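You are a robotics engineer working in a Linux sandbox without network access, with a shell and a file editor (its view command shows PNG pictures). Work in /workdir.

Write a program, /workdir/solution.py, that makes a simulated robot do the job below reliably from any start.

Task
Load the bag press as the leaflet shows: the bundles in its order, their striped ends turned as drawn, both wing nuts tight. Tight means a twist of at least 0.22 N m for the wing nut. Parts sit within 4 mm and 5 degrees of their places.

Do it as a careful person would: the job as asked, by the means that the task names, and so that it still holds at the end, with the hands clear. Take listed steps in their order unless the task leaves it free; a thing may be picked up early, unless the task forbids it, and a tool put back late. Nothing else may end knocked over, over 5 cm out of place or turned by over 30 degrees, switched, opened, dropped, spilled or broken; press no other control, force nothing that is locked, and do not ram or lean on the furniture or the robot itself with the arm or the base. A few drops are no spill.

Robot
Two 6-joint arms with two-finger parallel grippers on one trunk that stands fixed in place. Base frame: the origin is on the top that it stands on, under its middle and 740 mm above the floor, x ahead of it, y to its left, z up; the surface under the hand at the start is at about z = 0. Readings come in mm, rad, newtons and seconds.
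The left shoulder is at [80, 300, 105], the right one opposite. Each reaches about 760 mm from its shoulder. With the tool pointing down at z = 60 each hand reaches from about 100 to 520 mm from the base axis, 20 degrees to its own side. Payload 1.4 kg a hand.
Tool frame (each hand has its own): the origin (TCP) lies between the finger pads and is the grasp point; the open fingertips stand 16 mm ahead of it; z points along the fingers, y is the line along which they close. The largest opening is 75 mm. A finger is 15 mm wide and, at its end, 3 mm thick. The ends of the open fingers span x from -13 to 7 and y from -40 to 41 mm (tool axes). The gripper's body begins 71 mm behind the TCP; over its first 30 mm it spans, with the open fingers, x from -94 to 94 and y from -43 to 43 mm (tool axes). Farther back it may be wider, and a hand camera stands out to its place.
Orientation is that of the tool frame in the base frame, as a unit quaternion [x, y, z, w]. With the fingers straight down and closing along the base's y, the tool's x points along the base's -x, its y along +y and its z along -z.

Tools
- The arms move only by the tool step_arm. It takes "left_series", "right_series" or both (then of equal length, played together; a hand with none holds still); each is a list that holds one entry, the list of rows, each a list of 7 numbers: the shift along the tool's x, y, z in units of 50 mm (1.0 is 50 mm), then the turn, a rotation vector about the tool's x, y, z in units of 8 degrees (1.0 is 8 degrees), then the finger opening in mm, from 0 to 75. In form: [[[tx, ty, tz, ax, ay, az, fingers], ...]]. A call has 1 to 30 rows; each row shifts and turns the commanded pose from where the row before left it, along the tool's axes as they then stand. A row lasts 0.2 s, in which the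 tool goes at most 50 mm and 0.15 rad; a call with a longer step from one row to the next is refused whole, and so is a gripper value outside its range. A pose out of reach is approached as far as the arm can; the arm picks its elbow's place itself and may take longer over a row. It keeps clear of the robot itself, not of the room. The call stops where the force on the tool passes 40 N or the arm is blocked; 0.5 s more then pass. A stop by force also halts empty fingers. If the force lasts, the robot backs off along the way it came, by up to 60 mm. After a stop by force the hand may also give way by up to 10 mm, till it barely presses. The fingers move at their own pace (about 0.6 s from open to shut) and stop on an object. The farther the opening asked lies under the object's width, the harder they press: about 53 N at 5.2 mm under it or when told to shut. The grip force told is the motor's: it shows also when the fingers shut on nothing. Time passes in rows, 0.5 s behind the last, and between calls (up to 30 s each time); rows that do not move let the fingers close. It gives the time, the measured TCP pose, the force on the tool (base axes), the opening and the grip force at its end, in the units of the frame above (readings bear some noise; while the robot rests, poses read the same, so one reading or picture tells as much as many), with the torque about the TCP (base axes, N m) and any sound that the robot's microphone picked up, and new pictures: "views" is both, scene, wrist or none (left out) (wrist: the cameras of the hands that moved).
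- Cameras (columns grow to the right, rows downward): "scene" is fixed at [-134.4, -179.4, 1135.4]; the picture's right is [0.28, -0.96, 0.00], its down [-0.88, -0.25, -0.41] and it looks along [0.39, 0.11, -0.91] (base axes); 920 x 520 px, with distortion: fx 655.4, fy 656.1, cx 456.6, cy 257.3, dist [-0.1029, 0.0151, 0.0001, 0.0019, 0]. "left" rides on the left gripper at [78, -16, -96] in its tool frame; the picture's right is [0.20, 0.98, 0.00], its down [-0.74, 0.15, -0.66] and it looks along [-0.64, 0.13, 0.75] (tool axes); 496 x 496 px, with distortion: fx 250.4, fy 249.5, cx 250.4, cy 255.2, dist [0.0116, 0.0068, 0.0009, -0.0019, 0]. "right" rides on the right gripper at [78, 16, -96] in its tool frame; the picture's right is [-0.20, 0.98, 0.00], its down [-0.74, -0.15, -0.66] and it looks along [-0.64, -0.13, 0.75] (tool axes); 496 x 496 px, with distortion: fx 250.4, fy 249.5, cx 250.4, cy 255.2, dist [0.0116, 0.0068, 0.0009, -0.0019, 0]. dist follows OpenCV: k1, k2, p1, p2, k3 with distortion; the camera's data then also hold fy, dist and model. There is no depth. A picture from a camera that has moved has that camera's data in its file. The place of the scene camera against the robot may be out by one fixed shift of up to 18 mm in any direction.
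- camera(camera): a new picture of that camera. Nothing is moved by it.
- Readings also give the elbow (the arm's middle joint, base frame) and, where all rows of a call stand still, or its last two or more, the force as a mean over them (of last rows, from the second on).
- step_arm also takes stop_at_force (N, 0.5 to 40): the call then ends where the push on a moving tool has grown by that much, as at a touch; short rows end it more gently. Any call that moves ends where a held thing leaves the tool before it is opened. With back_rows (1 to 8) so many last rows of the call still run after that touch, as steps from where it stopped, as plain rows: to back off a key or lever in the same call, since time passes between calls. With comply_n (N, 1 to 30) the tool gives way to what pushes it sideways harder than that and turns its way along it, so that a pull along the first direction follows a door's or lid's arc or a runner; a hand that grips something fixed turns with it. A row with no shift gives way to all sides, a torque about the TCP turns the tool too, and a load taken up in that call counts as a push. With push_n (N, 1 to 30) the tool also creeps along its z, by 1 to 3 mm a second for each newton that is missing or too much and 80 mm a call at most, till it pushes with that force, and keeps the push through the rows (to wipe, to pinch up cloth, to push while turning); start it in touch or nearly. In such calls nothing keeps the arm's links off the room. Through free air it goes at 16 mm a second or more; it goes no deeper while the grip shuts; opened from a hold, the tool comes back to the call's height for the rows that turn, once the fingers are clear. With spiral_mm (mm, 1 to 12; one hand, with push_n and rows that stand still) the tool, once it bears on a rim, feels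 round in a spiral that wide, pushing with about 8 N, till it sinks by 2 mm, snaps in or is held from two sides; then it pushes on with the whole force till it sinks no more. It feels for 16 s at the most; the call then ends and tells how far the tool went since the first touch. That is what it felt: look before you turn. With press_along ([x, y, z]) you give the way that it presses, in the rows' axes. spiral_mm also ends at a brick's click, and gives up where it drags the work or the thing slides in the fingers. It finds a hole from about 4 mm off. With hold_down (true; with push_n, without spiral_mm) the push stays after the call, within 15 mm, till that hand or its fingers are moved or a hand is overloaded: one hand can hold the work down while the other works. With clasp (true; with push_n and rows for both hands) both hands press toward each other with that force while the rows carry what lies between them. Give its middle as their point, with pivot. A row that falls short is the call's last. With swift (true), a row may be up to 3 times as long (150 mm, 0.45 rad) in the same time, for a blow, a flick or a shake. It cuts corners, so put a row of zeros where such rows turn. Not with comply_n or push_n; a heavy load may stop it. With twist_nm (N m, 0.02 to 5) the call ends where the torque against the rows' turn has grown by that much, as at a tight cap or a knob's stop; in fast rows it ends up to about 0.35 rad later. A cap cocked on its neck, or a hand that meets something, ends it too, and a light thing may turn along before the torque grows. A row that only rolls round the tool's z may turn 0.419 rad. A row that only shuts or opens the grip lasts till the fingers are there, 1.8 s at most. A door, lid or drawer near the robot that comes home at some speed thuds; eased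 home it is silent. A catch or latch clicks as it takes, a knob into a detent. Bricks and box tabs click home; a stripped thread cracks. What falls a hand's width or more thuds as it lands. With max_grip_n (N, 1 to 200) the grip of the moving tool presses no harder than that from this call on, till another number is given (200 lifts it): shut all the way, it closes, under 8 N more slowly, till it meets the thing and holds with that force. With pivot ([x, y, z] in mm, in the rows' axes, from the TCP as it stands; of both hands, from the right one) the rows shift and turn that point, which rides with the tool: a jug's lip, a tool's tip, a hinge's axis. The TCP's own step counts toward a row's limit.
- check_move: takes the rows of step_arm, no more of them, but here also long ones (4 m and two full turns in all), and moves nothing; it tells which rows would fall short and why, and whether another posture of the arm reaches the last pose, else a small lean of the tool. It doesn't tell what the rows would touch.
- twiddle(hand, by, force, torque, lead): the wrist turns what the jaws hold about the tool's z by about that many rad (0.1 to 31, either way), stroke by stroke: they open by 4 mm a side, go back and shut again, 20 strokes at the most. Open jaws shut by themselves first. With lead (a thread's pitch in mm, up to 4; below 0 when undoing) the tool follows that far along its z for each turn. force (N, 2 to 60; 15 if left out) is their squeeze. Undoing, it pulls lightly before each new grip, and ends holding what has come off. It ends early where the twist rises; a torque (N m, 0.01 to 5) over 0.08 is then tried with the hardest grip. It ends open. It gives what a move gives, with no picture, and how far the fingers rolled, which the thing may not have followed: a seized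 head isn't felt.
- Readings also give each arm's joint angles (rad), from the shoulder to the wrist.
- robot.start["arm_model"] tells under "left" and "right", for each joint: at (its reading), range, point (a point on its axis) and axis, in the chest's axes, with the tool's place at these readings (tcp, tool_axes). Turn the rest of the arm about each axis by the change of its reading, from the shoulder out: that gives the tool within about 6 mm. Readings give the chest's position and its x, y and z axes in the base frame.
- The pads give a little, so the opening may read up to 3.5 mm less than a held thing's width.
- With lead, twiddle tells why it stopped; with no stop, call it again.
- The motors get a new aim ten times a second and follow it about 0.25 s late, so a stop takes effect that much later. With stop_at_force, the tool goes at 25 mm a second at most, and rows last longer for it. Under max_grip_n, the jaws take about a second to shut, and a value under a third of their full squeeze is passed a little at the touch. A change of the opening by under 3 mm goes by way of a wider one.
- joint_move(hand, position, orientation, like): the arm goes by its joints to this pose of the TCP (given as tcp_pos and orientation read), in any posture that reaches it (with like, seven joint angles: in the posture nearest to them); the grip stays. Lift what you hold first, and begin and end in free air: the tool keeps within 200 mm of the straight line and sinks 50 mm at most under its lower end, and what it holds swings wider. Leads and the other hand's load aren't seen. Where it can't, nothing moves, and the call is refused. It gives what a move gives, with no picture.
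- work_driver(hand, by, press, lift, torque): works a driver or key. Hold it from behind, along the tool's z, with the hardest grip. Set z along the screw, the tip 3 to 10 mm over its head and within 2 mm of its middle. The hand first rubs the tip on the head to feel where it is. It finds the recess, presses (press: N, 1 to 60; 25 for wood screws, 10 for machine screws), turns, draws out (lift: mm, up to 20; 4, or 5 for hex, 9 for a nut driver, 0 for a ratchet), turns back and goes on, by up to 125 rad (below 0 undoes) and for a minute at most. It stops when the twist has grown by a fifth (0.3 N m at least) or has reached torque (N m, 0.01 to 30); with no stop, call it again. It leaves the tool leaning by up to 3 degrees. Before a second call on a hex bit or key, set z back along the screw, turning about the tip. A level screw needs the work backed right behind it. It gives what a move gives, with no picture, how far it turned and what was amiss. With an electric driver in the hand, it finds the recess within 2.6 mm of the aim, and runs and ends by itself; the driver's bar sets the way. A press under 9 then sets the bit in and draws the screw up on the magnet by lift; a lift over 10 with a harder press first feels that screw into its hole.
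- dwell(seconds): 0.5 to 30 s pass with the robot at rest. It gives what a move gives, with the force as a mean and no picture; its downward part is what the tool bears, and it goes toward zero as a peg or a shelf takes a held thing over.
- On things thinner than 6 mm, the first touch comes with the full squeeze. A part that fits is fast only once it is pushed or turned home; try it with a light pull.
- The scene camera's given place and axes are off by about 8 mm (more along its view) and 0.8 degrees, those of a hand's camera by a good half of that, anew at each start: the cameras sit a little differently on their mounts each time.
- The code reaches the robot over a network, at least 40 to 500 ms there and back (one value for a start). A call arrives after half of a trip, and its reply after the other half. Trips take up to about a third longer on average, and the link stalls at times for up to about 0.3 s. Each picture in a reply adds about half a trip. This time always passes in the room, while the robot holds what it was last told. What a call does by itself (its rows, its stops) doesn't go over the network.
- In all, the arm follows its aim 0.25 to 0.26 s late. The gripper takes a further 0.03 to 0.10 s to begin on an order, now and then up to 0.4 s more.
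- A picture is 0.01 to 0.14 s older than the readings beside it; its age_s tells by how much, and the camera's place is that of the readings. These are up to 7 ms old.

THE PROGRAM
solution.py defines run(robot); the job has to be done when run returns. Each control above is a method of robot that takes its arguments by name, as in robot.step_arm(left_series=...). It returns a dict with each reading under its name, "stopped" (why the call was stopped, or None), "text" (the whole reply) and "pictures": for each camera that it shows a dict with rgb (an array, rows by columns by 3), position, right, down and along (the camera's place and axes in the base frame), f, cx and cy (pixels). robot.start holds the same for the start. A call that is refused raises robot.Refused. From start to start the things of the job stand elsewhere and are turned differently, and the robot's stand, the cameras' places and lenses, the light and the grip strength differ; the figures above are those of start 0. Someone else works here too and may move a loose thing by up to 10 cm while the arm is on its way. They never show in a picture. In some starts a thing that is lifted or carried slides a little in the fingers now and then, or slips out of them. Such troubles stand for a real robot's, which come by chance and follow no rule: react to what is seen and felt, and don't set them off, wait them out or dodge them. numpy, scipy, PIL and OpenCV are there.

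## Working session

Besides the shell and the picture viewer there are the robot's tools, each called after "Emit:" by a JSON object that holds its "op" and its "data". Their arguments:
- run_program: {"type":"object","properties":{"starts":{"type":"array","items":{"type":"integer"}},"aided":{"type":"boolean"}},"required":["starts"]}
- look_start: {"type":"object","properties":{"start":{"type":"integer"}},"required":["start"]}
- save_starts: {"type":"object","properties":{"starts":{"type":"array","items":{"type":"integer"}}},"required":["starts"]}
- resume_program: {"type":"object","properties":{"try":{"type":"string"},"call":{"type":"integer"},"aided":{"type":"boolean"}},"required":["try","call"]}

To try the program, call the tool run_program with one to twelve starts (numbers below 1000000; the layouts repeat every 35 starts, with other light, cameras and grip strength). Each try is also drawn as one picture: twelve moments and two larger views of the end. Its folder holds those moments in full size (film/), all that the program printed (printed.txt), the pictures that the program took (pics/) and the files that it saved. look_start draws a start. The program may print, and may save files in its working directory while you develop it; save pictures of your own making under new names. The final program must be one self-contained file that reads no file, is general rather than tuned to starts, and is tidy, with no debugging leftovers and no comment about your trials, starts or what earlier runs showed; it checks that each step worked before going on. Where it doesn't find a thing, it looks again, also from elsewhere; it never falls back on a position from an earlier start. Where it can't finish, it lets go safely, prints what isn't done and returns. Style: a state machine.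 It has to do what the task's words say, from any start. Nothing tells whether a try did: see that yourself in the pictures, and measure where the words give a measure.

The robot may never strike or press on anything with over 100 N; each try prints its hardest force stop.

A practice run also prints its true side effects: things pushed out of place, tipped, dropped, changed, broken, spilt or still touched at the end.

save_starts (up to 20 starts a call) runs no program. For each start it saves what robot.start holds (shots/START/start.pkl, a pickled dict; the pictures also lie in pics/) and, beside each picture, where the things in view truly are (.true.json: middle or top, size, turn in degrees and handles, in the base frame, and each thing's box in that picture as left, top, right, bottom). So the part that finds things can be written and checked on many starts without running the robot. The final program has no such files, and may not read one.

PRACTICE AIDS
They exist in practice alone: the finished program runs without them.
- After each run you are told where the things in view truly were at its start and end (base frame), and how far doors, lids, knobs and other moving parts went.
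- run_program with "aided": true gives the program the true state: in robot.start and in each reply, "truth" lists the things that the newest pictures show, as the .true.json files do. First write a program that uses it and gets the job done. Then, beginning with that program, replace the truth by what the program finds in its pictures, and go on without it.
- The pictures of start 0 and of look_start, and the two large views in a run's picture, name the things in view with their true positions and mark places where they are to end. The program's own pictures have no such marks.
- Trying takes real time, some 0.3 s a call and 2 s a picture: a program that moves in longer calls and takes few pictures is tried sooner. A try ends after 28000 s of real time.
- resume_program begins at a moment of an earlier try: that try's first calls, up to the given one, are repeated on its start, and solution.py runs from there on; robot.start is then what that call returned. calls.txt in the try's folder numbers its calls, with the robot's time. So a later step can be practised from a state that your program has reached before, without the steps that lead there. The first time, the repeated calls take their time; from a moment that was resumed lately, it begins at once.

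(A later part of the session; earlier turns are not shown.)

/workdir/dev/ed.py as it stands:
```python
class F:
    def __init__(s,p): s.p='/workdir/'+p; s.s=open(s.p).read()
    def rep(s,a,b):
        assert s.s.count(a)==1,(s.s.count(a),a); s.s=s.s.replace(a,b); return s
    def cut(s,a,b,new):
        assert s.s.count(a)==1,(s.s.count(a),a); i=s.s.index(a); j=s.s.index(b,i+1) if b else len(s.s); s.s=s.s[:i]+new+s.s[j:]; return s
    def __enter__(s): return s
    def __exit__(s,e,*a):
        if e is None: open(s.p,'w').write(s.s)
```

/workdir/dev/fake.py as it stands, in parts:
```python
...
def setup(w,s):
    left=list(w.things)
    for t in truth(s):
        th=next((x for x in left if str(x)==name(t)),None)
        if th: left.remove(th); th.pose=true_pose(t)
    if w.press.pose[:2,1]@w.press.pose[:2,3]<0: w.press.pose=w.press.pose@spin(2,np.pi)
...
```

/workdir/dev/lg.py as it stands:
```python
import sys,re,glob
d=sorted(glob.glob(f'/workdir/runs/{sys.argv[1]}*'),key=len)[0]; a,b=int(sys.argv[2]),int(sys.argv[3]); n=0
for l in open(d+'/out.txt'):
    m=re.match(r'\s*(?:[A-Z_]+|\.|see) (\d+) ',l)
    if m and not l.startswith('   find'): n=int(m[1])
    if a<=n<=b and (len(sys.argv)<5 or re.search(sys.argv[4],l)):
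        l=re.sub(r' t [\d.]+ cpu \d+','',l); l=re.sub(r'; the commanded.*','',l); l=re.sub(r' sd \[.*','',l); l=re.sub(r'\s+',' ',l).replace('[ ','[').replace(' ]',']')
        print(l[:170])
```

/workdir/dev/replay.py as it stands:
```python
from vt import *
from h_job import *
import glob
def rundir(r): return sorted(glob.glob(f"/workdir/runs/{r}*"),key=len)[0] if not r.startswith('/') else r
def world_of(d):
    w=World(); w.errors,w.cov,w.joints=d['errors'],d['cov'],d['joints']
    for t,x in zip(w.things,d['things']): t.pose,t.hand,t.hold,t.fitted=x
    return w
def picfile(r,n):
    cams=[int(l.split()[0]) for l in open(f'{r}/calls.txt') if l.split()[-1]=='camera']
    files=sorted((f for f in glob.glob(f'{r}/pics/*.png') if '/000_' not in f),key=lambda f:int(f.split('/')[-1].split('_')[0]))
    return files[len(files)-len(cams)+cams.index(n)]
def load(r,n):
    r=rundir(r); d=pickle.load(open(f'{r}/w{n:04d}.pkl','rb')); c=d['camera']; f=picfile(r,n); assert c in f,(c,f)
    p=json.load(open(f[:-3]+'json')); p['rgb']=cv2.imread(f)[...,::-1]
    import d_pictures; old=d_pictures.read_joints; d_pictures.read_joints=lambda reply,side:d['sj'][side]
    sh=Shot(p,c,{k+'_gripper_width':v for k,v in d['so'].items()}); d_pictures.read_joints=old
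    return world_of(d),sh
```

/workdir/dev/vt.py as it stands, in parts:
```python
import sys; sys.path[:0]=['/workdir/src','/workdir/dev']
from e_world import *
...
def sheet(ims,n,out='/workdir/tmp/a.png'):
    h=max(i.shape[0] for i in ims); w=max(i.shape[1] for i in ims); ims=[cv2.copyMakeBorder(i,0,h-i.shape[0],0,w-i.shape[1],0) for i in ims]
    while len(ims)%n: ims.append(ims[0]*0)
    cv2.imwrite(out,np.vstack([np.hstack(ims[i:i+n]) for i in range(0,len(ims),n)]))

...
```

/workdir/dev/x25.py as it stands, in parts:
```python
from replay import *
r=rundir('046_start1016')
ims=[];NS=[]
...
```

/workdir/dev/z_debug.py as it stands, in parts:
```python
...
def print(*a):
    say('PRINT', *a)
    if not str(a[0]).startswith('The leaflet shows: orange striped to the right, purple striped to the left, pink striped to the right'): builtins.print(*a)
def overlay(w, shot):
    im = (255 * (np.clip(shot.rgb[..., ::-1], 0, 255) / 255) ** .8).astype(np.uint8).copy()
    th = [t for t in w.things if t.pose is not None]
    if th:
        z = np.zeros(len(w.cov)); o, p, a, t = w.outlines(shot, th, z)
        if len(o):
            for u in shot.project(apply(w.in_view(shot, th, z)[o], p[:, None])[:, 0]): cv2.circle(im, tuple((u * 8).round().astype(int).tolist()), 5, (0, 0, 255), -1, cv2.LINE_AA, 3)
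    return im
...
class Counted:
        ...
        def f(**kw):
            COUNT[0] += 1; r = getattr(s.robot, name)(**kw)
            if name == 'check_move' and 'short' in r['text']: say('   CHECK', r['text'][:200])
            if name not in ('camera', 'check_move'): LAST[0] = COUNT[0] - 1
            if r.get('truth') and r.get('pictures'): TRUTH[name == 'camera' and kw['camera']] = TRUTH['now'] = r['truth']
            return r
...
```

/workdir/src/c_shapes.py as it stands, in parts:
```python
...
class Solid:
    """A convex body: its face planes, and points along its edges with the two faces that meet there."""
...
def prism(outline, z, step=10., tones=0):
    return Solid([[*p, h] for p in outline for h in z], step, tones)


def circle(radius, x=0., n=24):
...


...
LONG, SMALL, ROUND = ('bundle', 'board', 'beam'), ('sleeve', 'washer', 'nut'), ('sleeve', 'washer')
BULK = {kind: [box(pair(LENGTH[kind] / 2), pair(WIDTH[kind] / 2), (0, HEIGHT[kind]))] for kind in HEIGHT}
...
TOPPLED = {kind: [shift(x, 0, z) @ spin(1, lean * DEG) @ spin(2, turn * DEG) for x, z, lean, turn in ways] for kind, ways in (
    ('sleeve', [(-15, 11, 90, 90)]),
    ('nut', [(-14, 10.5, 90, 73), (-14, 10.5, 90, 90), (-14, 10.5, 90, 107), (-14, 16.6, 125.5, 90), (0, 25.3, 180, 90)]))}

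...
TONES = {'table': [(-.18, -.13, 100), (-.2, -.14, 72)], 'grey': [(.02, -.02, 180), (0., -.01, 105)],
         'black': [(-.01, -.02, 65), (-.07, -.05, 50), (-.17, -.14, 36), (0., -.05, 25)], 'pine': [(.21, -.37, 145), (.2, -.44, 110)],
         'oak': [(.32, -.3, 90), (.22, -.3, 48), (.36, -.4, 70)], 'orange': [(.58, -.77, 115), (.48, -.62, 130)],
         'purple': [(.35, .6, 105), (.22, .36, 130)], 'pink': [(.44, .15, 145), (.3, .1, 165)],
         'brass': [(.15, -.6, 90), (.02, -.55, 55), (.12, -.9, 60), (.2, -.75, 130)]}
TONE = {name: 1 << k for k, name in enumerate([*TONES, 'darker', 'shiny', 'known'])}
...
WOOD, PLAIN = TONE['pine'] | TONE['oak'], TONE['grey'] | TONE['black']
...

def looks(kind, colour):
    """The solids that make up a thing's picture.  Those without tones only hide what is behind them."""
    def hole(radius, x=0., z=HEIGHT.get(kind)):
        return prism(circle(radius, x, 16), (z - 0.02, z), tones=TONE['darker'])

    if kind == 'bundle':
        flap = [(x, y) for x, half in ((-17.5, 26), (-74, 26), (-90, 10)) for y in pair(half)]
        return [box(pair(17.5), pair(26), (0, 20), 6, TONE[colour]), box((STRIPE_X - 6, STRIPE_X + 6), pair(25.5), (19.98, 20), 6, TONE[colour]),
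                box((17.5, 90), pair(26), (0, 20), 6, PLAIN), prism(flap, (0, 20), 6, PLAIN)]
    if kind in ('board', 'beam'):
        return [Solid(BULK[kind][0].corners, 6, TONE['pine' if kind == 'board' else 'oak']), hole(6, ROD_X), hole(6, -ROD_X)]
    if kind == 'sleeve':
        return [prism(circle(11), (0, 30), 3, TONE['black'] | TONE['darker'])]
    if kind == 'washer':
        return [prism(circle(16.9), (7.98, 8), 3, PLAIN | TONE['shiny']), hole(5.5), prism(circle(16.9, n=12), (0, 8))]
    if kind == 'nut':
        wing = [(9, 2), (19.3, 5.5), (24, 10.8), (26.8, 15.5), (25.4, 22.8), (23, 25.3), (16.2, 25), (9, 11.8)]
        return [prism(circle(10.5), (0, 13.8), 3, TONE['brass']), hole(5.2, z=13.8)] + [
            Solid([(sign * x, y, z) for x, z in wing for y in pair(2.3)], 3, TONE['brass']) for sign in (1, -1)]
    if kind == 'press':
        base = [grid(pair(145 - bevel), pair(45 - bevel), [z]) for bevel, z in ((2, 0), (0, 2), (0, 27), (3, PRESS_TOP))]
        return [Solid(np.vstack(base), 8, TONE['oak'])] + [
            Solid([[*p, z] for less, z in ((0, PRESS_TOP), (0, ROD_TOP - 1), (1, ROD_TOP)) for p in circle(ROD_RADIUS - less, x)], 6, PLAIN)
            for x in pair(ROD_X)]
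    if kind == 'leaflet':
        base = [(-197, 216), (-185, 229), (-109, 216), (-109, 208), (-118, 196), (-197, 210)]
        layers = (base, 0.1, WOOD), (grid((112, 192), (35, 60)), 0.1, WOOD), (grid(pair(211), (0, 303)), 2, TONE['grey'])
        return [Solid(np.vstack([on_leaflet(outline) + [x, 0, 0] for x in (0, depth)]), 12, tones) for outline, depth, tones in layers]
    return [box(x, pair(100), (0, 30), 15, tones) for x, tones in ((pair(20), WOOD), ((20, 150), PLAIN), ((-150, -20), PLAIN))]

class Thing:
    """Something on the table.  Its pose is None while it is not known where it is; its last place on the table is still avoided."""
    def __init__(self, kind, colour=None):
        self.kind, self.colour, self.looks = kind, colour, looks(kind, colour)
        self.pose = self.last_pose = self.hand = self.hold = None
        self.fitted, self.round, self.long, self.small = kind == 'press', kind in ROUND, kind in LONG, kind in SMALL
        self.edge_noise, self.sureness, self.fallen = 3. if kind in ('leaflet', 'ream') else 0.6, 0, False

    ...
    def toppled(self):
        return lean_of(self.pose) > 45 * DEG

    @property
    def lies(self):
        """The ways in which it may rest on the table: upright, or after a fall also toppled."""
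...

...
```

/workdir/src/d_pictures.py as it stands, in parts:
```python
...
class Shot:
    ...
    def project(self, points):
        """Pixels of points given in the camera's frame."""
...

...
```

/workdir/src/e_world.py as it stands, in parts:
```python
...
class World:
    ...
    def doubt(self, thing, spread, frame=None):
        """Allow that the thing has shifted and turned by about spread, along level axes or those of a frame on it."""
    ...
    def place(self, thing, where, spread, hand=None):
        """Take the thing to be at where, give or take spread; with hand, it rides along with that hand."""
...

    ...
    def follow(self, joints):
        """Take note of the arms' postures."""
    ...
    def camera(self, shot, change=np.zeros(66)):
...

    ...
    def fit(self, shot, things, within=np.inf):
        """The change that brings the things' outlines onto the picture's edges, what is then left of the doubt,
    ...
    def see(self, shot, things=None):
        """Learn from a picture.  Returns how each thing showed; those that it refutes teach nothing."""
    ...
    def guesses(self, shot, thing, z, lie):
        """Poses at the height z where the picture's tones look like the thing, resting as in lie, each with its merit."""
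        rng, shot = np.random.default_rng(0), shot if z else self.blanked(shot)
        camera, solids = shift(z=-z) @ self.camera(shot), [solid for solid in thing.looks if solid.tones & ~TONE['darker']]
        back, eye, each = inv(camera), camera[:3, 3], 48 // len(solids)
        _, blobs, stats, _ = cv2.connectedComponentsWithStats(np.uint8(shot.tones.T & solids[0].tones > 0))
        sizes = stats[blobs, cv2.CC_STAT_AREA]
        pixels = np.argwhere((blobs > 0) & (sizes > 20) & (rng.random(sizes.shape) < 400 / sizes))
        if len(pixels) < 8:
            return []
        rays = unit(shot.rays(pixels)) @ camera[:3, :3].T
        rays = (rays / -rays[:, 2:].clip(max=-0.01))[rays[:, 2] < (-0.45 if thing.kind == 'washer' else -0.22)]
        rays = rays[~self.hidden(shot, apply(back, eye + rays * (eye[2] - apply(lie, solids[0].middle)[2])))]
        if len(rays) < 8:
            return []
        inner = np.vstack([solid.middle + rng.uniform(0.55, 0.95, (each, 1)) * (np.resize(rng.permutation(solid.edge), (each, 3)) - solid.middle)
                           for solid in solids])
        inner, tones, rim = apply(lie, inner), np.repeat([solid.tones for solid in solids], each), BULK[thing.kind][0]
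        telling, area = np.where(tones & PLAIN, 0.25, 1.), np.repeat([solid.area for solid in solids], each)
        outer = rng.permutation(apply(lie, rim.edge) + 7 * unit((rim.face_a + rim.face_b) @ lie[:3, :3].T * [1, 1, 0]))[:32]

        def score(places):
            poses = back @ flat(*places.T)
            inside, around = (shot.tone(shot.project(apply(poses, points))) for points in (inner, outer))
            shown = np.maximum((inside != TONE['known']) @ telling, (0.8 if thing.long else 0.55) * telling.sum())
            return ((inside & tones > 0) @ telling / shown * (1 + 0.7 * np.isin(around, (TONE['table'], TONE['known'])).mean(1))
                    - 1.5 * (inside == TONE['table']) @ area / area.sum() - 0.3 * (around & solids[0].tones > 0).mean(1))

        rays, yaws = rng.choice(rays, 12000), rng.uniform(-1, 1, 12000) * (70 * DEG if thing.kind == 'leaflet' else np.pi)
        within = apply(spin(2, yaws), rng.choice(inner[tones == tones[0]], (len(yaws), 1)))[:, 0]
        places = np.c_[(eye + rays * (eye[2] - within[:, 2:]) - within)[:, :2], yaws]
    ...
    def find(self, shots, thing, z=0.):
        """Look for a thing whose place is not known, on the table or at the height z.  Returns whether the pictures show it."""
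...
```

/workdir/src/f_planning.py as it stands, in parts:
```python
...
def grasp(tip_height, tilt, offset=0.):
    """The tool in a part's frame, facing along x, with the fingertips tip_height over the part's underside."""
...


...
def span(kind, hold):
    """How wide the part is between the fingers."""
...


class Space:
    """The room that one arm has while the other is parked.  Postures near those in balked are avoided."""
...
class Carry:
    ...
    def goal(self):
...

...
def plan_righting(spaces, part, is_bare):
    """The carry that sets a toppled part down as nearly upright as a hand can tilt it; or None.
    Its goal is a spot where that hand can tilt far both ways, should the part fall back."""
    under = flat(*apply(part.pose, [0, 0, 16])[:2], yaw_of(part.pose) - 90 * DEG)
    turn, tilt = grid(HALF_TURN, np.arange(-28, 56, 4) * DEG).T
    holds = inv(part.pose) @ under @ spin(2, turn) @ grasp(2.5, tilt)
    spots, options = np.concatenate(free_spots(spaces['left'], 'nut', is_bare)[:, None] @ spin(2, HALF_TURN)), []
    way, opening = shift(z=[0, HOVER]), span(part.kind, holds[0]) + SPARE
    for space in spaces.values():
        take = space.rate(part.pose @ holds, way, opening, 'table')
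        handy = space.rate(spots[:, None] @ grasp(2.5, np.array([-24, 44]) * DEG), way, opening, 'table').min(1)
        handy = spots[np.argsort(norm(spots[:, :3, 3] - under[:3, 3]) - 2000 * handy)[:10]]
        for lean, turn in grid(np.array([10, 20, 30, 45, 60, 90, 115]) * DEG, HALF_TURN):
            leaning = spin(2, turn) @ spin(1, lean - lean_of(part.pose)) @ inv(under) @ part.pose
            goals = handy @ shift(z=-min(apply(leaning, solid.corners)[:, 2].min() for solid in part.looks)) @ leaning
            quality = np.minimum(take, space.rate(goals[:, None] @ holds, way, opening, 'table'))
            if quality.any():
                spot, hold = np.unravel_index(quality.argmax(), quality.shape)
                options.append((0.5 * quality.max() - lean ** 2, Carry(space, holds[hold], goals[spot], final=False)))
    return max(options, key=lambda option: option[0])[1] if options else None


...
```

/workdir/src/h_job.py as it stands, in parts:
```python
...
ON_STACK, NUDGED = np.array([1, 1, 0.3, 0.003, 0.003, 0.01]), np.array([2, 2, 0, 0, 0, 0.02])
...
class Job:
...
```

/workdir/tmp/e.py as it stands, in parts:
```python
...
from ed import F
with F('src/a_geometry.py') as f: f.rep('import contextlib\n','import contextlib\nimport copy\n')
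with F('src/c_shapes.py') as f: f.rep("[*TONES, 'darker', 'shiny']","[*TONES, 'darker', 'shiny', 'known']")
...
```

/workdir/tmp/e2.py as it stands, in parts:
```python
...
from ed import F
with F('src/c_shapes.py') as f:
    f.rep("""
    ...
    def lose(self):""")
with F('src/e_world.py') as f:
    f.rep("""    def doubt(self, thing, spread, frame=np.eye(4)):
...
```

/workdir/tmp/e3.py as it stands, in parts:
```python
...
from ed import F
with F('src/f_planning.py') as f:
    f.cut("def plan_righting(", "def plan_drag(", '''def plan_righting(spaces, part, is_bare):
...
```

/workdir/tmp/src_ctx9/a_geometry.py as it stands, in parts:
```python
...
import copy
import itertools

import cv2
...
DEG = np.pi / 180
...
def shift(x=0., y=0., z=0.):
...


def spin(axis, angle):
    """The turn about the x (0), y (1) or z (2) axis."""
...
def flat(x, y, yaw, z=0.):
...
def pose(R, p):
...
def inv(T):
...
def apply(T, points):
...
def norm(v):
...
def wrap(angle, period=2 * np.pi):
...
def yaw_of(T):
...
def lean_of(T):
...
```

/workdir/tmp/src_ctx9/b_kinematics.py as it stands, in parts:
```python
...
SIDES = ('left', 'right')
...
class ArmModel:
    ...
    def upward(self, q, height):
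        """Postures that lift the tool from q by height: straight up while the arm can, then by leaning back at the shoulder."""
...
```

View /workdir/tmp/a.png

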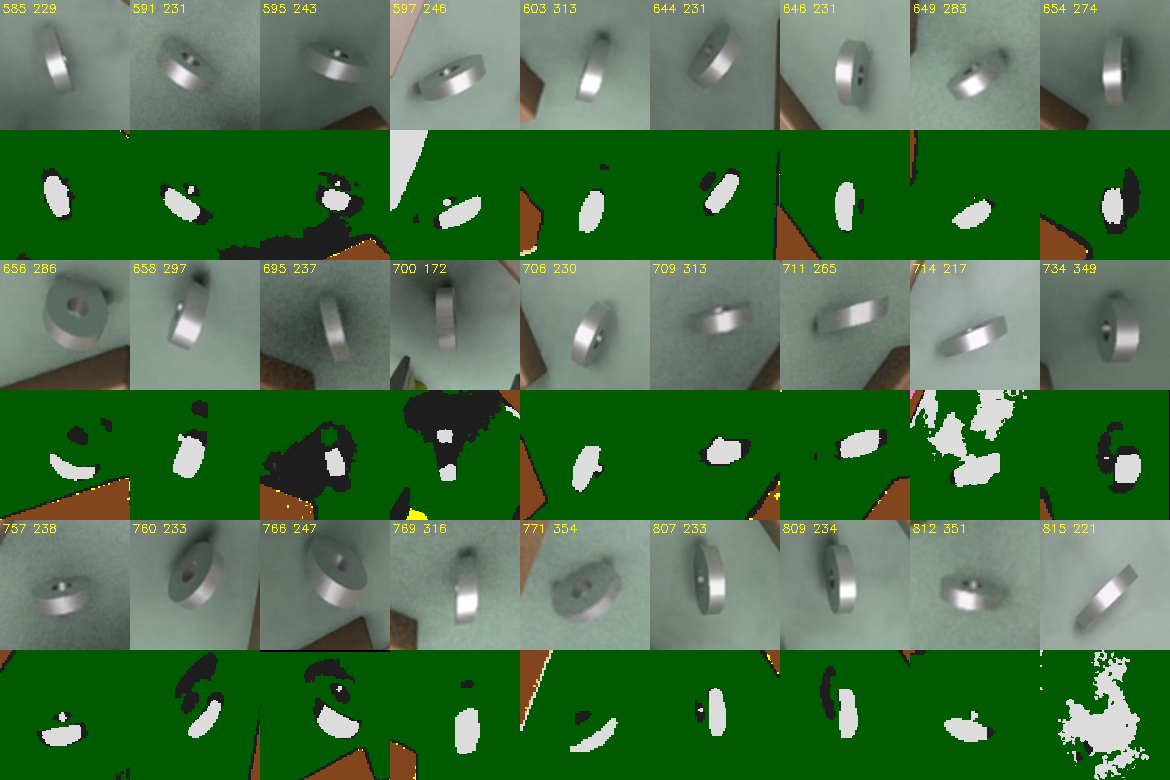

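```bash
cd /workdir && rm -rf tmp/src_ctx10 && cp -r src tmp/src_ctx10 && head -22 src/a_geometry.py && cat > tmp/e1.py <<'E'
import sys; sys.path.insert(0,'/workdir/dev')
from ed import F
with F('src/a_geometry.py') as f:
    f.rep("import itertools\n","import functools\nimport itertools\n")
with F('src/c_shapes.py') as f:
    f.rep("(-.17, -.14, 36), (0., -.05, 25)], 'pine': [(.21, -.37, 145), (.2, -.44, 110)],\n         'oak': [(.32, -.3, 90), (.22, -.3, 48), (.36, -.4, 70)], 'orange': [(.58, -.77, 115), (.48, -.62, 130)],\n         'purple': [(.35, .6, 105), (.22, .36, 130)], 'pink': [(.44, .15, 145), (.3, .1, 165)],\n         'brass'",
          "(-.17, -.14, 36), (0., -.05, 25), (.17, -.19, 21)],\n         'pine': [(.21, -.37, 145), (.2, -.44, 110)], 'oak': [(.32, -.3, 90), (.22, -.3, 48), (.36, -.4, 70)],\n         'orange': [(.58, -.77, 115), (.48, -.62, 130)], 'purple': [(.35, .6, 105), (.22, .36, 130)],\n         'pink': [(.44, .15, 145), (.3, .1, 165)], 'brass'")
    f.rep("    ('sleeve', [(-15, 11, 90, 90)]),\n","    ('sleeve', [(-15, 11, 90, 90)]), ('washer', [(-4, 17, 90, 90)]),\n")
    f.rep('''def looks(kind, colour):
    """The solids that make up a thing's picture.  Those without tones only hide what is behind them."""''','''@functools.lru_cache
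def looks(kind, colour, toppled):
    """The solids that make up a thing's picture.  Those without tones only hide what is behind them.
    A washer mirrors the table, except where it faces upward."""''')
    f.rep('''        return [prism(circle(16.9), (7.98, 8), 3, PLAIN | TONE['shiny']), hole(5.5), prism(circle(16.9, n=12), (0, 8))]
''','''        rim, body = circle(16.9), prism(circle(16.9, n=12), (0, 8))
        if toppled:
            return [prism(rim[4:9], (0, 8), 3, PLAIN | TONE['shiny']), body]
        return [prism(rim, (7.98, 8), 3, PLAIN | TONE['shiny']), hole(5.5), body]
''')
    f.rep("        self.kind, self.colour, self.looks = kind, colour, looks(kind, colour)\n","        self.kind, self.colour = kind, colour\n")
    f.rep('''        return lean_of(self.pose) > 45 * DEG
''','''        return self.pose is not None and bool(lean_of(self.pose) > 45 * DEG)

    @property
    def looks(self):
        return looks(self.kind, self.colour, self.toppled)
''')
with F('src/e_world.py') as f:
    f.rep('''        camera, solids = shift(z=-z) @ self.camera(shot), [solid for solid in thing.looks if solid.tones & ~TONE['darker']]
''','''        camera = shift(z=-z) @ self.camera(shot)
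        solids = [solid for solid in looks(thing.kind, thing.colour, bool(lean_of(lie))) if solid.tones & ~TONE['darker']]
''')
with F('src/f_planning.py') as f:
    f.rep('''    under = flat(*apply(part.pose, [0, 0, 16])[:2], yaw_of(part.pose) - 90 * DEG)
''','''    along, tip_height = (4, 11.) if part.kind == 'washer' else (16, 2.5)
    under = flat(*apply(part.pose, [0, 0, along])[:2], yaw_of(part.pose) - 90 * DEG)
''')
    f.rep("spin(2, turn) @ grasp(2.5, tilt)\n","spin(2, turn) @ grasp(tip_height, tilt)\n")
E
python tmp/e1.py && grep -n "def lean_of" -A3 src/a_geometry.py; grep -n "def yaw_of" -A4 src/a_geometry.py; cat > dev/x26.py <<'E'
from replay import *
r=rundir('046_start1016')
for n in [536,585,591,595,597,603,644,646,649,654,656,658,695,700,706,709,711,714,734,757,760,766,769,771,807,809,812,815]:
    w,sh=load(r,n); w.follow(sh.joints)
    t=[t for t in w.parts if t.kind=='washer' and (t.pose is None or abs(t.pose[0,3]-245)<15)][0]; t.pose=t.hand=None; t.fallen=True
    g=w.guesses(sh,t,0,t.lies[1]); t0=time.process_time()
    ok=w.find([sh],t)
    s=w.fit(sh,[t],within=3.)[2][0] if ok else None
    print(n,[(round(m,2),apply(p,[0,0,4])[:2].round().tolist()) for m,p in g[:2]],'->',ok and (apply(t.pose,[0,0,4]).round(1).tolist(),round(wrap(yaw_of(t.pose),np.pi)/DEG),round(s.found,2),round(s.bare,2)))
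E
cd dev && time OMP_NUM_THREADS=1 python x26.py
```

```text
import collections
import contextlib
import copy
import itertools

import cv2
import numpy as np
from scipy.sparse.csgraph import dijkstra
from scipy.spatial import ConvexHull
from scipy.spatial.transform import Rotation

# ------------------------------------------------------------------------------------------
# Geometry.  Lengths are in mm, angles in rad; a pose is a 4 x 4 matrix, or a stack of them.
# ------------------------------------------------------------------------------------------

DEG = np.pi / 180
UP = np.array([0., 0., 1.])


def shift(x=0., y=0., z=0.):
    x, y, z = np.broadcast_arrays(x, y, z)
    T = np.tile(np.eye(4), x.shape + (1, 1))
85:def lean_of(T):
86-    return np.arccos(np.clip(T[2, 2], -1, 1))
87-
88-
81:def yaw_of(T):
82-    return np.arctan2(T[1, 0], T[0, 0])
83-
84-
85-def lean_of(T):
536 [(np.float64(1.66), [312.0, 198.0]), (np.float64(1.66), [240.0, 179.0])] -> ([240.3, 179.1, 17.0], 40, np.float64(0.89), np.float64(0.0))
585 [(np.float64(1.7), [198.0, 174.0]), (np.float64(1.62), [243.0, 182.0])] -> ([243.5, 181.7, 17.0], 49, np.float64(0.85), np.float64(0.0))
591 [(np.float64(1.62), [240.0, 178.0]), (np.float64(1.62), [190.0, 137.0])] -> ([240.3, 177.6, 17.0], 56, np.float64(0.86), np.float64(0.0))
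595 [(np.float64(1.66), [304.0, 201.0]), (np.float64(1.62), [236.0, 178.0])] -> False
597 [(np.float64(1.62), [244.0, 184.0]), (np.float64(1.62), [358.0, 199.0])] -> ([247.3, 186.3, 17.0], 45, np.float64(0.85), np.float64(0.0))
603 [(np.float64(1.57), [234.0, 171.0])] -> ([236.9, 174.2, 17.0], 49, np.float64(1.0), np.float64(0.0))
644 [(np.float64(1.7), [174.0, 171.0]), (np.float64(1.62), [307.0, 204.0])] -> False
646 [(np.float64(1.7), [166.0, 166.0]), (np.float64(1.62), [306.0, 203.0])] -> ([244.5, 183.9, 17.0], 52, np.float64(0.85), np.float64(0.0))
649 [(np.float64(1.62), [239.0, 176.0]), (np.float64(1.53), [120.0, 126.0])] -> ([240.4, 177.9, 17.0], 51, np.float64(0.81), np.float64(0.0))
654 [(np.float64(1.66), [308.0, 199.0]), (np.float64(1.66), [232.0, 178.0])] -> ([234.9, 180.1, 17.0], -45, np.float64(0.69), np.float64(0.0))
656 [(np.float64(1.66), [293.0, 222.0]), (np.float64(1.66), [267.0, 210.0])] -> ([239.6, 185.7, 17.0], 53, np.float64(0.94), np.float64(0.0))
658 [(np.float64(1.62), [245.0, 186.0]), (np.float64(1.57), [323.0, 218.0])] -> ([243.8, 183.9, 17.0], 49, np.float64(0.92), np.float64(0.0))
695 [(np.float64(1.57), [242.0, 153.0]), (np.float64(1.66), [304.0, 196.0])] -> ([234.5, 173.4, 17.0], 49, np.float64(0.94), np.float64(0.0))
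700 [(np.float64(1.62), [285.0, 197.0]), (np.float64(1.57), [258.0, 212.0])] -> ([134.9, 264.6, 17.0], -89, np.float64(0.54), np.float64(0.0))
706 [(np.float64(1.66), [306.0, 202.0]), (np.float64(1.62), [242.0, 181.0])] -> ([242.5, 182.0, 17.0], 49, np.float64(0.84), np.float64(0.0))
709 [(np.float64(1.7), [562.0, 321.0]), (np.float64(1.66), [306.0, 200.0])] -> ([242.8, 182.5, 17.0], 49, np.float64(0.76), np.float64(0.0))
711 [(np.float64(1.66), [309.0, 195.0]), (np.float64(1.62), [237.0, 174.0])] -> ([236.9, 175.0, 17.0], 47, np.float64(0.94), np.float64(0.0))
714 [(np.float64(1.62), [243.0, 184.0]), (np.float64(1.62), [316.0, 206.0])] -> ([245.1, 184.5, 17.0], 47, np.float64(0.79), np.float64(0.0))
734 [(np.float64(1.66), [313.0, -97.0]), (np.float64(1.66), [272.0, 97.0])] -> ([277.5, 83.8, 17.0], -81, np.float64(0.95), np.float64(0.0))
757 [(np.float64(1.7), [195.0, 166.0]), (np.float64(1.62), [241.0, 180.0])] -> ([242.5, 181.2, 17.0], 51, np.float64(0.89), np.float64(0.0))
760 [(np.float64(1.66), [311.0, 225.0]), (np.float64(1.66), [58.0, 71.0])] -> ([244.5, 184.5, 17.0], 54, np.float64(0.85), np.float64(0.0))
766 [(np.float64(1.66), [302.0, 200.0]), (np.float64(1.66), [243.0, 182.0])] -> ([242.1, 181.7, 17.0], 48, np.float64(0.87), np.float64(0.0))
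769 [(np.float64(1.7), [299.0, -90.0]), (np.float64(1.57), [234.0, 171.0])] -> ([237.4, 175.8, 17.0], 49, np.float64(1.0), np.float64(0.0))
771 [(np.float64(1.66), [241.0, 177.0]), (np.float64(1.49), [120.0, 269.0])] -> ([240.1, 175.8, 17.0], 74, np.float64(1.0), np.float64(0.0))
807 [(np.float64(1.62), [244.0, 183.0]), (np.float64(1.66), [57.0, 58.0])] -> ([245.5, 185.5, 17.0], 53, np.float64(0.85), np.float64(0.0))
809 [(np.float64(1.66), [63.0, 65.0]), (np.float64(1.59), [319.0, 211.0])] -> ([246.6, 187.1, 17.0], 53, np.float64(0.84), np.float64(0.0))
812 [(np.float64(1.62), [239.0, 177.0]), (np.float64(1.5), [193.0, -74.0])] -> ([239.1, 176.2, 17.0], 54, np.float64(0.82), np.float64(0.0))
815 [(np.float64(1.57), [314.0, 209.0]), (np.float64(1.51), [248.0, 161.0])] -> ([120.9, 312.4, 17.0], 86, np.float64(0.48), np.float64(0.0))
real	0m12.321s
user	0m11.720s
sys	0m0.625s
```

```bash
cd /workdir && sed -i "s/return \[prism(rim\[4:9\], (0, 8), 3, PLAIN | TONE\['shiny'\]), body\]/return [prism(rim[4:9], (0, 8), 3, TONE['grey'] | TONE['shiny']), body]/" src/c_shapes.py && cat > dev/x27.py <<'E'
from replay import *
r=rundir('046_start1016'); ims=[]; hit=miss=0
for n in sorted(int(f[-8:-4]) for f in glob.glob(r+'/w*.pkl')):
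    if n<580 or n>1065: continue
    w,sh=load(r,n); w.follow(sh.joints)
    t=[t for t in w.parts if t.kind=='washer' and (t.pose is None or abs(t.pose[0,3]-245)<15)][0]; t.pose=t.hand=None; t.fallen=True
    w.see(sh)
    ok=w.find([sh],t)
    if not ok: miss+=1; continue
    s=w.fit(sh,[t],within=3.)[2][0]; p=apply(t.pose,[0,0,4])
    if norm(p[:2]-[242,181])<15 and t.toppled: hit+=1; continue
    print(n,sh.camera,p.round(),t.toppled,round(s.length),round(s.found,2))
    c=sh.project(apply(inv(w.camera(sh)),p[None]))[0].astype(int); im=overlay(w,sh,3,[t])[max(c[1]-25,0)*3:(c[1]+25)*3,max(c[0]-25,0)*3:(c[0]+25)*3].copy(); cv2.putText(im,str(n),(2,12),0,.4,(0,255,255),1); ims.append(im)
print(hit,miss,len(ims)); sheet(ims[:32],8)
E
cd dev && time OMP_NUM_THREADS=1 python x27.py
```

```text
597 left [122. 209.  17.] True 57 0.6
620 right [ 537. -141.   17.] True 39 0.83
622 right [ 301. -106.   17.] True 51 0.69
628 right [  33. -551.   17.] True 27 0.6
630 right [ 499. -122.   17.] True 44 0.51
676 left [-21. 402.  17.] True 36 0.67
681 right [ 323. -132.   17.] True 67 0.69
687 right [ -16. -564.   17.] True 37 0.57
700 left [133. 262.  17.] True 80 0.54
714 left [115. 213.  17.] True 74 0.4
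719 right [ 292. -132.   17.] True 71 0.89
721 right [132. 204.  17.] True 29 0.6
726 left [165. 650.  17.] True 16 0.59
732 left [491. -80.  17.] True 29 0.66
741 right [ 275. -538.   17.] True 25 0.66
746 left [102. 808.  17.] True 62 0.44
749 right [ 163. -575.   17.] True 71 0.59
751 right [ 239. -577.   17.] True 37 0.56
776 left [207. 648.  17.] True 28 0.5
781 right [ 500. -121.   17.] True 49 0.6
783 right [ 493. -114.   17.] True 23 0.69
786 left [322. 657.  17.] True 43 0.58
789 right [ 312. -116.   17.] True 67 0.87
793 right [ 518. -124.   17.] True 48 0.8
801 right [   7. -574.   17.] True 49 0.51
829 left [479. -92.  17.] True 23 0.78
831 left [499. -83.  17.] True 33 0.74
837 left [334. 243.  17.] True 40 0.81
843 right [ 495. -116.   17.] True 34 0.72
851 right [  31. -566.   17.] True 46 0.54
868 left [110. 229.  17.] True 28 0.8
890 left [330. 247.  17.] True 41 0.77
900 left [250. 685.  17.] True 26 0.5
903 right [  55. -568.   17.] True 60 0.53
905 right [ 303. -560.   17.] True 36 0.66
907 right [ 416. -613.   17.] True 62 0.51
935 right [ 305. -106.   17.] True 48 0.78
942 left [541. 664.  17.] True 33 0.52
950 right [ 529. -134.   17.] True 23 0.61
956 right [ 114. -577.   17.] True 94 0.52
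958 right [ 487. -575.   17.] True 33 0.55
978 right [ 292. -107.   17.] True 65 0.89
1014 right [ 495. -584.   17.] True 54 0.57
1043 right [731. -40.  17.] True 29 0.34
1045 right [ 466. -126.   17.] True 21 0.62
1048 left [548. 672.  17.] True 37 0.6
1055 right [ 493. -129.   17.] True 26 0.8
1061 right [ 162. -576.   17.] True 72 0.59
1063 right [ 527. -568.   17.] True 37 0.66
1065 right [ 354. -590.   17.] True 39 0.59
64 78 50
real	1m1.852s
user	0m59.083s
sys	0m2.920s
```

View /workdir/tmp/a.png

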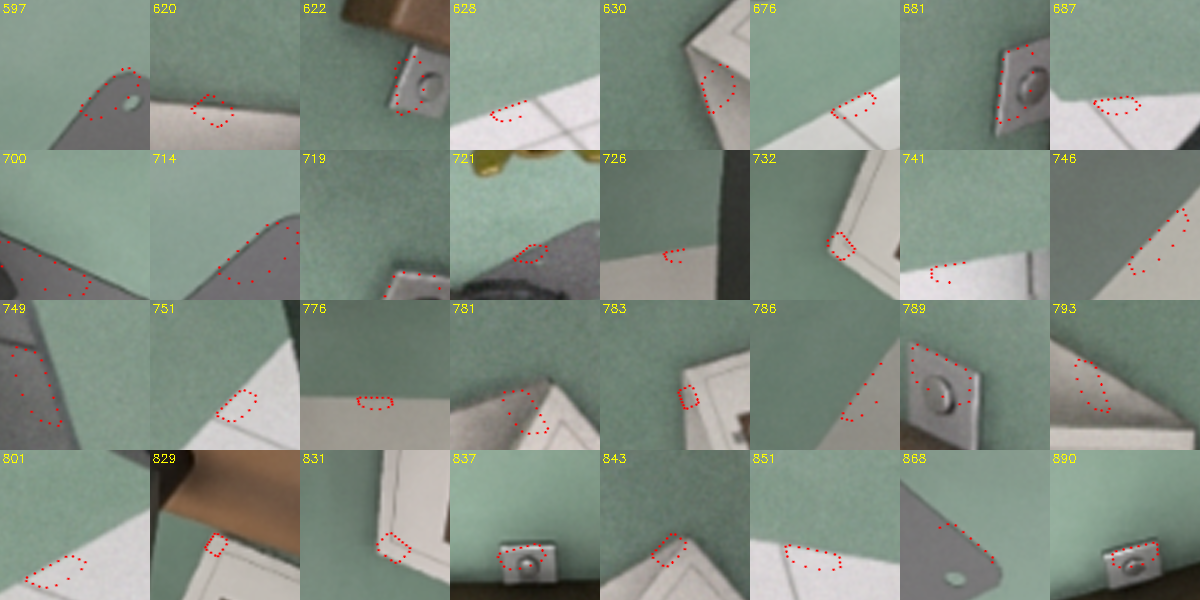

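```bash
cd /workdir && cat > tmp/e2.py <<'E'
import sys; sys.path.insert(0,'/workdir/dev')
from ed import F
with F('src/c_shapes.py') as f:
    f.rep("return [Solid(np.vstack(base), 8, TONE['oak'])] + [","return [Solid(np.vstack(base), 8, TONE['oak']), BULK['press'][1]] + [")
with F('src/e_world.py') as f:
    f.rep('''[1, 1, 0]))[:32]
''','''[1, 1, 0]))[:32]
        if thing.kind == 'washer' and lean_of(lie):
            outer = np.c_[circle(16), np.zeros(24)] + apply(lie, solids[0].middle)
''')
E
python tmp/e2.py; cd dev && time OMP_NUM_THREADS=1 python x27.py
```

```text
620 right [ 483. -134.   17.] True 45 0.69
732 left [492. -82.  17.] True 29 0.72
781 right [ 494. -125.   17.] True 51 0.58
783 right [ 480. -112.   17.] True 25 0.5
793 right [ 496. -126.   17.] True 47 0.63
829 left [479. -92.  17.] True 23 0.78
950 right [ 482. -124.   17.] True 30 0.68
1036 left [496. -66.  17.] True 20 0.85
1043 right [ 501. -119.   17.] True 57 0.59
1045 right [ 465. -126.   17.] True 21 0.79
1055 right [ 485. -130.   17.] True 23 0.88
68 113 11
real	0m56.620s
user	0m53.993s
sys	0m2.814s
```

```bash
cd /workdir && cat > tmp/e3.py <<'E'
import sys; sys.path.insert(0,'/workdir/dev')
from ed import F
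with F('src/e_world.py') as f:
    f.rep('''        if thing.kind == 'washer' and lean_of(lie):
            outer = np.c_[circle(16), np.zeros(24)] + apply(lie, solids[0].middle)
''','''        clear = TONE['table'] | TONE['known']
        if thing.kind == 'washer' and lean_of(lie):
            outer, clear = np.c_[circle(16), np.zeros(24)] + apply(lie, solids[0].middle), TONE['table']
''')
    f.rep("np.isin(around, (TONE['table'], TONE['known'])).mean(1))","(around & clear > 0).mean(1))")
E
python tmp/e3.py; cd dev && (OMP_NUM_THREADS=1 python x27.py > ../tmp/o27.txt &) ; cat > x28.py <<'E'
# how a small part on its seat shows, when it is there and when it is not
from replay import *
import collections
res=collections.defaultdict(list)
Z={'sleeve':126,'washer':156,'nut':172}
for r in sorted(glob.glob('/workdir/runs/046_*')):
    L=open(r+'/out.txt').read().split('\n')
    ins=[int(l.split()[1]) for l in L if l.startswith('INSPECT')]
    for n in ins:
        if not os.path.exists(f'{r}/w{n:04d}.pkl'): continue
        w,sh=load(r,n); w.follow(sh.joints)
        if not any(t.kind=='beam' and t.fitted for t in w.parts): continue
        if r.endswith('1019') and n>545: continue
        w.see(sh)
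        for x in (-115,115):
            for kind in Z:
                seat=w.press.pose@shift(x,0,Z[kind])
                there=[t for t in w.parts if t.kind==kind and t.pose is not None and norm(t.pose[:3,3]-seat[:3,3])<6]
                t=there[0] if there else Thing(kind)
                if not there:
                    t=[p for p in w.parts if p.kind==kind and not p.fitted and not(p.pose is not None and p.pose[2,3]>100)]
                    if not t: continue
                    t=t[0]
                keep=t.pose,w.cov.copy()
                w.place(t,t.pose if there else seat,ON_STACK); w.doubt(t,NUDGED)
                s=w.fit(sh,[t])[2][0]
                if s.length>20: res[kind,bool(there),sh.camera=='scene'].append((round(s.found,2),round(s.bare,2)))
                t.pose,w.cov=keep
                if not there: break
for k,v in sorted(res.items()): print(k,len(v),np.sort(np.array(v)[:,0]),'bare>.12:',int((np.array(v)[:,1]>.12).sum()))
E
sed -i '1a import os' x28.py; time OMP_NUM_THREADS=1 python x28.py; cat ../tmp/o27.txt
```

```text
('nut', False, False) 17 [0.   0.   0.   0.   0.   0.   0.   0.   0.   0.   0.   0.   0.   0.03 0.03 0.05 0.08] bare>.12: 13
('nut', True, False) 12 [0.8  0.82 0.82 0.84 0.85 0.86 0.86 0.89 0.89 0.92 0.96 0.97] bare>.12: 0
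('sleeve', False, False) 5 [0.03 0.04 0.12 0.24 0.3 ] bare>.12: 3
('sleeve', False, True) 6 [0.03 0.08 0.23 0.23 0.27 0.51] bare>.12: 0
('sleeve', True, False) 49 [0.38 0.6  0.7  0.71 0.71 0.76 0.77 0.79 0.8  0.83 0.84 0.86 0.89 0.89 0.9  0.91 0.92 0.92 0.92 0.92 0.92 0.94 0.94 0.95 0.96 0.96 0.96 0.97 0.97 0.97 0.97 0.98 0.98 1.   1.   1.   1.   1.   1.
 1.   1.   1.   1.   1.   1.   1.   1.   1.   1.  ] bare>.12: 0
('washer', False, False) 19 [0.   0.13 0.14 0.15 0.17 0.17 0.18 0.19 0.25 0.27 0.27 0.29 0.31 0.31 0.37 0.4  0.4  0.46 0.51] bare>.12: 16
('washer', True, False) 30 [0.64 0.71 0.74 0.75 0.77 0.79 0.79 0.83 0.83 0.84 0.85 0.85 0.86 0.88 0.89 0.9  0.9  0.91 0.92 0.92 0.94 0.94 0.95 0.95 0.96 1.   1.   1.   1.   1.  ] bare>.12: 0
real	0m11.951s
user	0m10.967s
sys	0m0.758s
```

```bash
cd /workdir && sleep 45; cat tmp/o27.txt; cat dev/x17.py | head -30; cat dev/mk.sh; cat dev/inject2.py; ls runs/046_start1016/s*.pkl
```

```text
1030 left [228. 168.  17.] True 67 0.83
67 124 1
from vt import *
from h_job import *
from fake import setup
bare=lambda p:(p[...,0]>60)&(p[...,0]<640)&(abs(p[...,1])<620)
w=World(); setup(w,4)
for t in w.parts:
    if t.kind in LONG+('sleeve',): t.pose=None
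part=min((t for t in w.parts if t.kind=='washer'),key=lambda t:t.pose[0,3])
t0=time.time(); d=plan_drag({s:Space(w,s,part) for s in SIDES},part,bare); print(d[0],(part.pose@d[1])[:3],d[2],time.time()-t0)
rng=np.random.default_rng(1)
for k in range(16):
    w=World(); setup(w,k+8)
    for t in w.parts:
        if t.kind in LONG: t.pose=None
    kind=('sleeve','nut')[k%2]; part=next(t for t in w.parts if t.kind==kind); lie=TOPPLED[kind][k//2%len(TOPPLED[kind])]
    part.pose=flat(*part.pose[:2,3],rng.uniform(-3,3))@lie
    t0=time.time(); c=plan_righting({s:Space(w,s,part) for s in SIDES},part,bare)
    print(k,kind,part.pose[:3,3],round(lean_of(part.pose)/DEG), c and (c.side,c.goal[:3,3],round(lean_of(c.goal)/DEG),round(180-lean_of(part.pose@c.hold)/DEG),round(180-lean_of(c.goal@c.hold)/DEG)),round(time.time()-t0,1))
#!/bin/bash
# mk.sh [final | resume RUN/sNNNN.pkl [extra.py] | extra.py]: build solution.py
cd /workdir
if [ "$1" = final ]; then python dev/build.py solution.py src/[a-h]_*.py
elif [ "$1" = resume ]; then
python - "$2" > tmp/resume.py <<'P'
import sys,base64,zlib,re
print('RESUME = (%d, %r)' % (int(re.search(r's(\d+)\.pkl',sys.argv[1])[1]), base64.b64encode(zlib.compress(open(sys.argv[1],'rb').read())).decode()))
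P
python dev/build.py solution.py src/[a-h]_*.py dev/z_debug.py tmp/resume.py "${@:3}"
else python dev/build.py solution.py src/[a-h]_*.py dev/z_debug.py "$@"; fi
python -m py_compile solution.py && wc -l solution.py
PATIENCE['search'] = 4
_bring = Job.bring; DROPS = [0]; KINDS = ['nut'] * 6; RNG = np.random.default_rng(3)
_ns = Job.next_step
def _n(s):
    if not DROPS[0]: s.steps = [x for x in s.steps if x.name == KINDS[0]][:1]
    return _ns(s)
_n.__name__ = 'next_step'; Job.next_step = _n
def _b(s):
    p, a = s.part, s.arm
    if lean_of(s.origin) < 0.5:
        DROPS[0] += 1
        if DROPS[0] > len(KINDS): return None
        sp = Space(s.world, a.side); sign = 1 if a.side == 'left' else -1
        for k in range(200):
            T = aim([RNG.uniform(230, 400), sign * RNG.uniform(280, 400), RNG.uniform(90, 160)], RNG.uniform(-2, 2), RNG.uniform(-.8, 1.2), RNG.uniform(-.7, .7)); q = a.model.joints(T)
            if slack(q) > 0.1 and sp.clearance(q[None], 70.)[0] > 20 and lean_of(T @ inv(p.hold)) > 0.9: break
        a.travel(q); say('INJECT', lean_of(p.pose) / DEG, a.tool[:3, 3]); a.grip(70); a.grip(0)
        for o in s.world.parts:
            if o.kind == p.kind and o is not p: o.fitted = True
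        s.visits.clear(); raise Setback('injected')
    return _bring(s)
_b.__name__ = 'bring'; Job.bring = _b
runs/046_start1016/s0055.pkl
runs/046_start1016/s0090.pkl
runs/046_start1016/s0151.pkl
runs/046_start1016/s0225.pkl
runs/046_start1016/s0283.pkl
runs/046_start1016/s0326.pkl
runs/046_start1016/s0398.pkl
runs/046_start1016/s0449.pkl
runs/046_start1016/s0511.pkl
runs/046_start1016/s0578.pkl
```

```bash
cd /workdir/dev && cat > x29.py <<'E'
from vt import *
from h_job import *
from fake import setup
bare=lambda p:(p[...,0]>60)&(p[...,0]<640)&(abs(p[...,1])<620)
rng=np.random.default_rng(1)
for k in range(10):
    w=World(); setup(w,k+8)
    for t in w.parts:
        if t.kind in LONG+('sleeve',): t.pose=None
    kind='washer'; part=next(t for t in w.parts if t.kind==kind); lie=TOPPLED[kind][0]
    part.pose=flat(*part.pose[:2,3],rng.uniform(-3,3))@lie
    t0=time.time(); c=plan_righting({s:Space(w,s,part) for s in SIDES},part,bare)
    print(k,part.pose[:3,3], c and (c.side,c.goal[:3,3],round(lean_of(c.goal)/DEG),round(180-lean_of(part.pose@c.hold)/DEG),round(180-lean_of(c.goal@c.hold)/DEG),span(kind,c.hold),apply(c.goal@c.hold,[(7,0,16),(-6,0,16)])[:,2].min().round(1)),round(time.time()-t0,1))
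E
OMP_NUM_THREADS=1 python x29.py; cd ..; cat dev/stop_one.py; cat > dev/stop_washer.py <<'E'
_ns = Job.next_step
def _n(s):
    if s.steps and s.steps[0].name == 'nut': return s.finish
    return _ns(s)
_n.__name__ = 'next_step'; Job.next_step = _n
E
bash dev/mk.sh resume runs/046_start1016/s0578.pkl dev/stop_washer.py
```

```text
0 [133.01  47.72  17.  ] ('right', array([188.67, -85.02,   5.78]), 20, 24, 46, array(34.), np.float64(3.0)) 1.1
1 [ 442.62 -137.7    17.  ] ('left', array([234.29,  99.28,   8.45]), 30, 36, 24, array(34.), np.float64(6.3)) 1.1
2 [ 114.14 -105.62   17.  ] ('right', array([ 187.42, -152.86,   11.95]), 45, 16, 29, array(34.), np.float64(7.7)) 1.1
3 [173.6   17.26  17.  ] ('left', array([241.28, 334.9 ,   2.93]), 10, 52, 28, array(34.), np.float64(1.0)) 1.0
4 [432.29  46.62  17.  ] ('right', array([ 218.01, -157.08,    5.78]), 20, 20, 50, array(34.), np.float64(2.7)) 1.1
5 [ 147.42 -123.22   17.  ] ('right', array([ 182.9 , -438.53,    8.45]), 30, 12, 48, array(34.), np.float64(4.6)) 1.1
6 [445.54  68.31  17.  ] ('left', array([271.71, 233.85,   5.78]), 20, 44, 26, array(34.), np.float64(3.9)) 1.1
7 [239.58 -91.93  17.  ] ('right', array([ 217.58, -189.62,   11.95]), 45, 16, 29, array(34.), np.float64(7.7)) 1.0
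8 [117.18  81.83  17.  ] ('left', array([188.67,  85.02,   5.78]), 20, 28, 42, array(34.), np.float64(3.3)) 1.0
9 [203.81 -71.79  17.  ] ('right', array([ 241.33, -334.98,    5.78]), 20, 44, 26, array(34.), np.float64(3.9)) 1.0
_ns = Job.next_step; NS = [0]
def _one(s):
    NS[0] += 1
    return _ns(s) if NS[0] < 2 else None
_one.__name__ = 'next_step'; Job.next_step = _one
2115 solution.py
```

Emit:
{"op": "resume_program", "data": {"try": "046_start1016", "call": 578}}

```text
start 1016: the program ran to its end; ended at 1954 s after 364 calls; force stops 0; side effects: none; picture: runs/047_start1016/film.png
truly, at the start (base frame, mm): orange bundle middle [256.0, 361.0, 10.0], turned -2.0 degrees; press board middle [370.0, -182.0, 5.0], turned -3.0 degrees; purple bundle middle [282.0, 274.0, 10.0], turned -9.0 degrees; press board middle [355.0, -262.0, 5.0], turned 0.0 degrees; pink bundle middle [265.0, 510.0, 10.0], turned 6.0 degrees; top beam middle [352.0, -446.0, 9.0], turned 64.0 degrees; spacer sleeve middle [443.0, -10.0, 15.0], turned 102.0 degrees; spacer sleeve middle [416.0, 119.0, 15.0], turned 103.0 degrees; thick washer middle [242.0, 172.0, 4.0], turned -7.0 degrees; thick washer middle [133.0, 41.0, 4.0], turned -72.0 degrees; wing nut middle [172.0, 151.0, 13.0], turned -136.0 degrees; wing nut middle [196.0, -75.0, 13.0], turned -19.0 degrees; leaflet middle [615.0, 88.0, 133.0], turned -95.0 degrees; blotting paper ream middle [650.0, 490.0, 15.0], turned -88.0 degrees
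truly, at the end (base frame, mm): orange bundle middle [330.0, 49.0, 40.0], turned -90.0 degrees; press board middle [330.0, 49.0, 54.0], turned 90.0 degrees; purple bundle middle [330.0, 50.0, 69.0], turned 90.0 degrees; press board middle [331.0, 50.0, 83.0], turned 90.0 degrees; pink bundle middle [331.0, 50.0, 98.0], turned -90.0 degrees; top beam middle [329.0, 49.0, 117.0], turned -90.0 degrees; spacer sleeve middle [330.0, -64.0, 141.0], turned 66.0 degrees; spacer sleeve middle [330.0, 166.0, 141.0], turned 150.0 degrees; thick washer middle [242.0, 179.0, 16.0], turned 48.0 degrees; thick washer middle [330.0, 164.0, 160.0], turned -6.0 degrees; wing nut middle [172.0, 151.0, 13.0], turned -136.0 degrees; wing nut middle [196.0, -75.0, 13.0], turned -19.0 degrees
Not done: fit the right washer, fit the left nut, fit the right nut, tighten the nuts
t 1954.4 cpu 67
```

```bash
cd /workdir; python dev/lg.py 047_start1016 578 700 '^(\s+find|[A-Z]|\s+see.*was|\s+carry)' | cut -c1-140 | head -90
```

```text
NEXT_STEP 579 
EXAMINE 579 
PLAN 579 
SEARCH 579 
 find washer 1 [237.1 181.7] 
EXAMINE 581 
 find washer 3 [244.6 178.] 
PLAN 590 
DRAG 590 washer [244.6 178. 17.] rel [-125.4 -86.5 17. 84.7 -34.1 -34.1] 
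 see 594 left 7 ora?(112,0.26,0.00) bea?(310,0.39,0.00) was!(64,0.59,0.41) [0. -0. 0. 0. 0. 0.] 
 find washer 1 None 
SEARCH 594 
 find washer 1 None 
 find washer 1 None 
 find washer 1 None 
 find washer 1 None 
 find washer 1 None 
 find washer 1 None 
 find washer 1 None 
 find washer 1 None 
 find washer 1 None 
 find washer 1 None 
 find washer 1 None 
 find washer 1 None 
 find washer 1 None 
 find washer 1 None 
 find washer 1 None 
 find washer 1 None 
 find washer 1 None 
 find washer 1 None 
 find washer 1 None 
 find washer 1 None 
 find washer 1 None 
SEARCH 653 
 find washer 1 [241.7 174.9] 
EXAMINE 655 washer [241.7 174.9 17.] rel [-122.2 -89.2 17. 78.3 -51.8 -51.7] 
 find washer 3 [240.4 185.] 
PLAN 662 washer [240.4 185. 17.] rel [-132.4 -90.5 17. 39. 102.5 102.5] 
DRAG 662 washer [240.4 185. 17.] rel [-132.4 -90.5 17. 39. 102.5 102.5] 
 see 666 left 8 ora?(109,0.32,0.00) bea?(300,0.40,0.00) was(67,0.83,0.00) [1.9 -0. -0.4 0. 0.5 0.] 
SEARCH 672 
 find washer 1 None 
 find washer 1 None 
 find washer 1 None 
 find washer 1 None 
 find washer 1 None 
 find washer 1 None 
 find washer 1 None 
 find washer 1 None 
 find washer 1 None 
 find washer 1 None 
```

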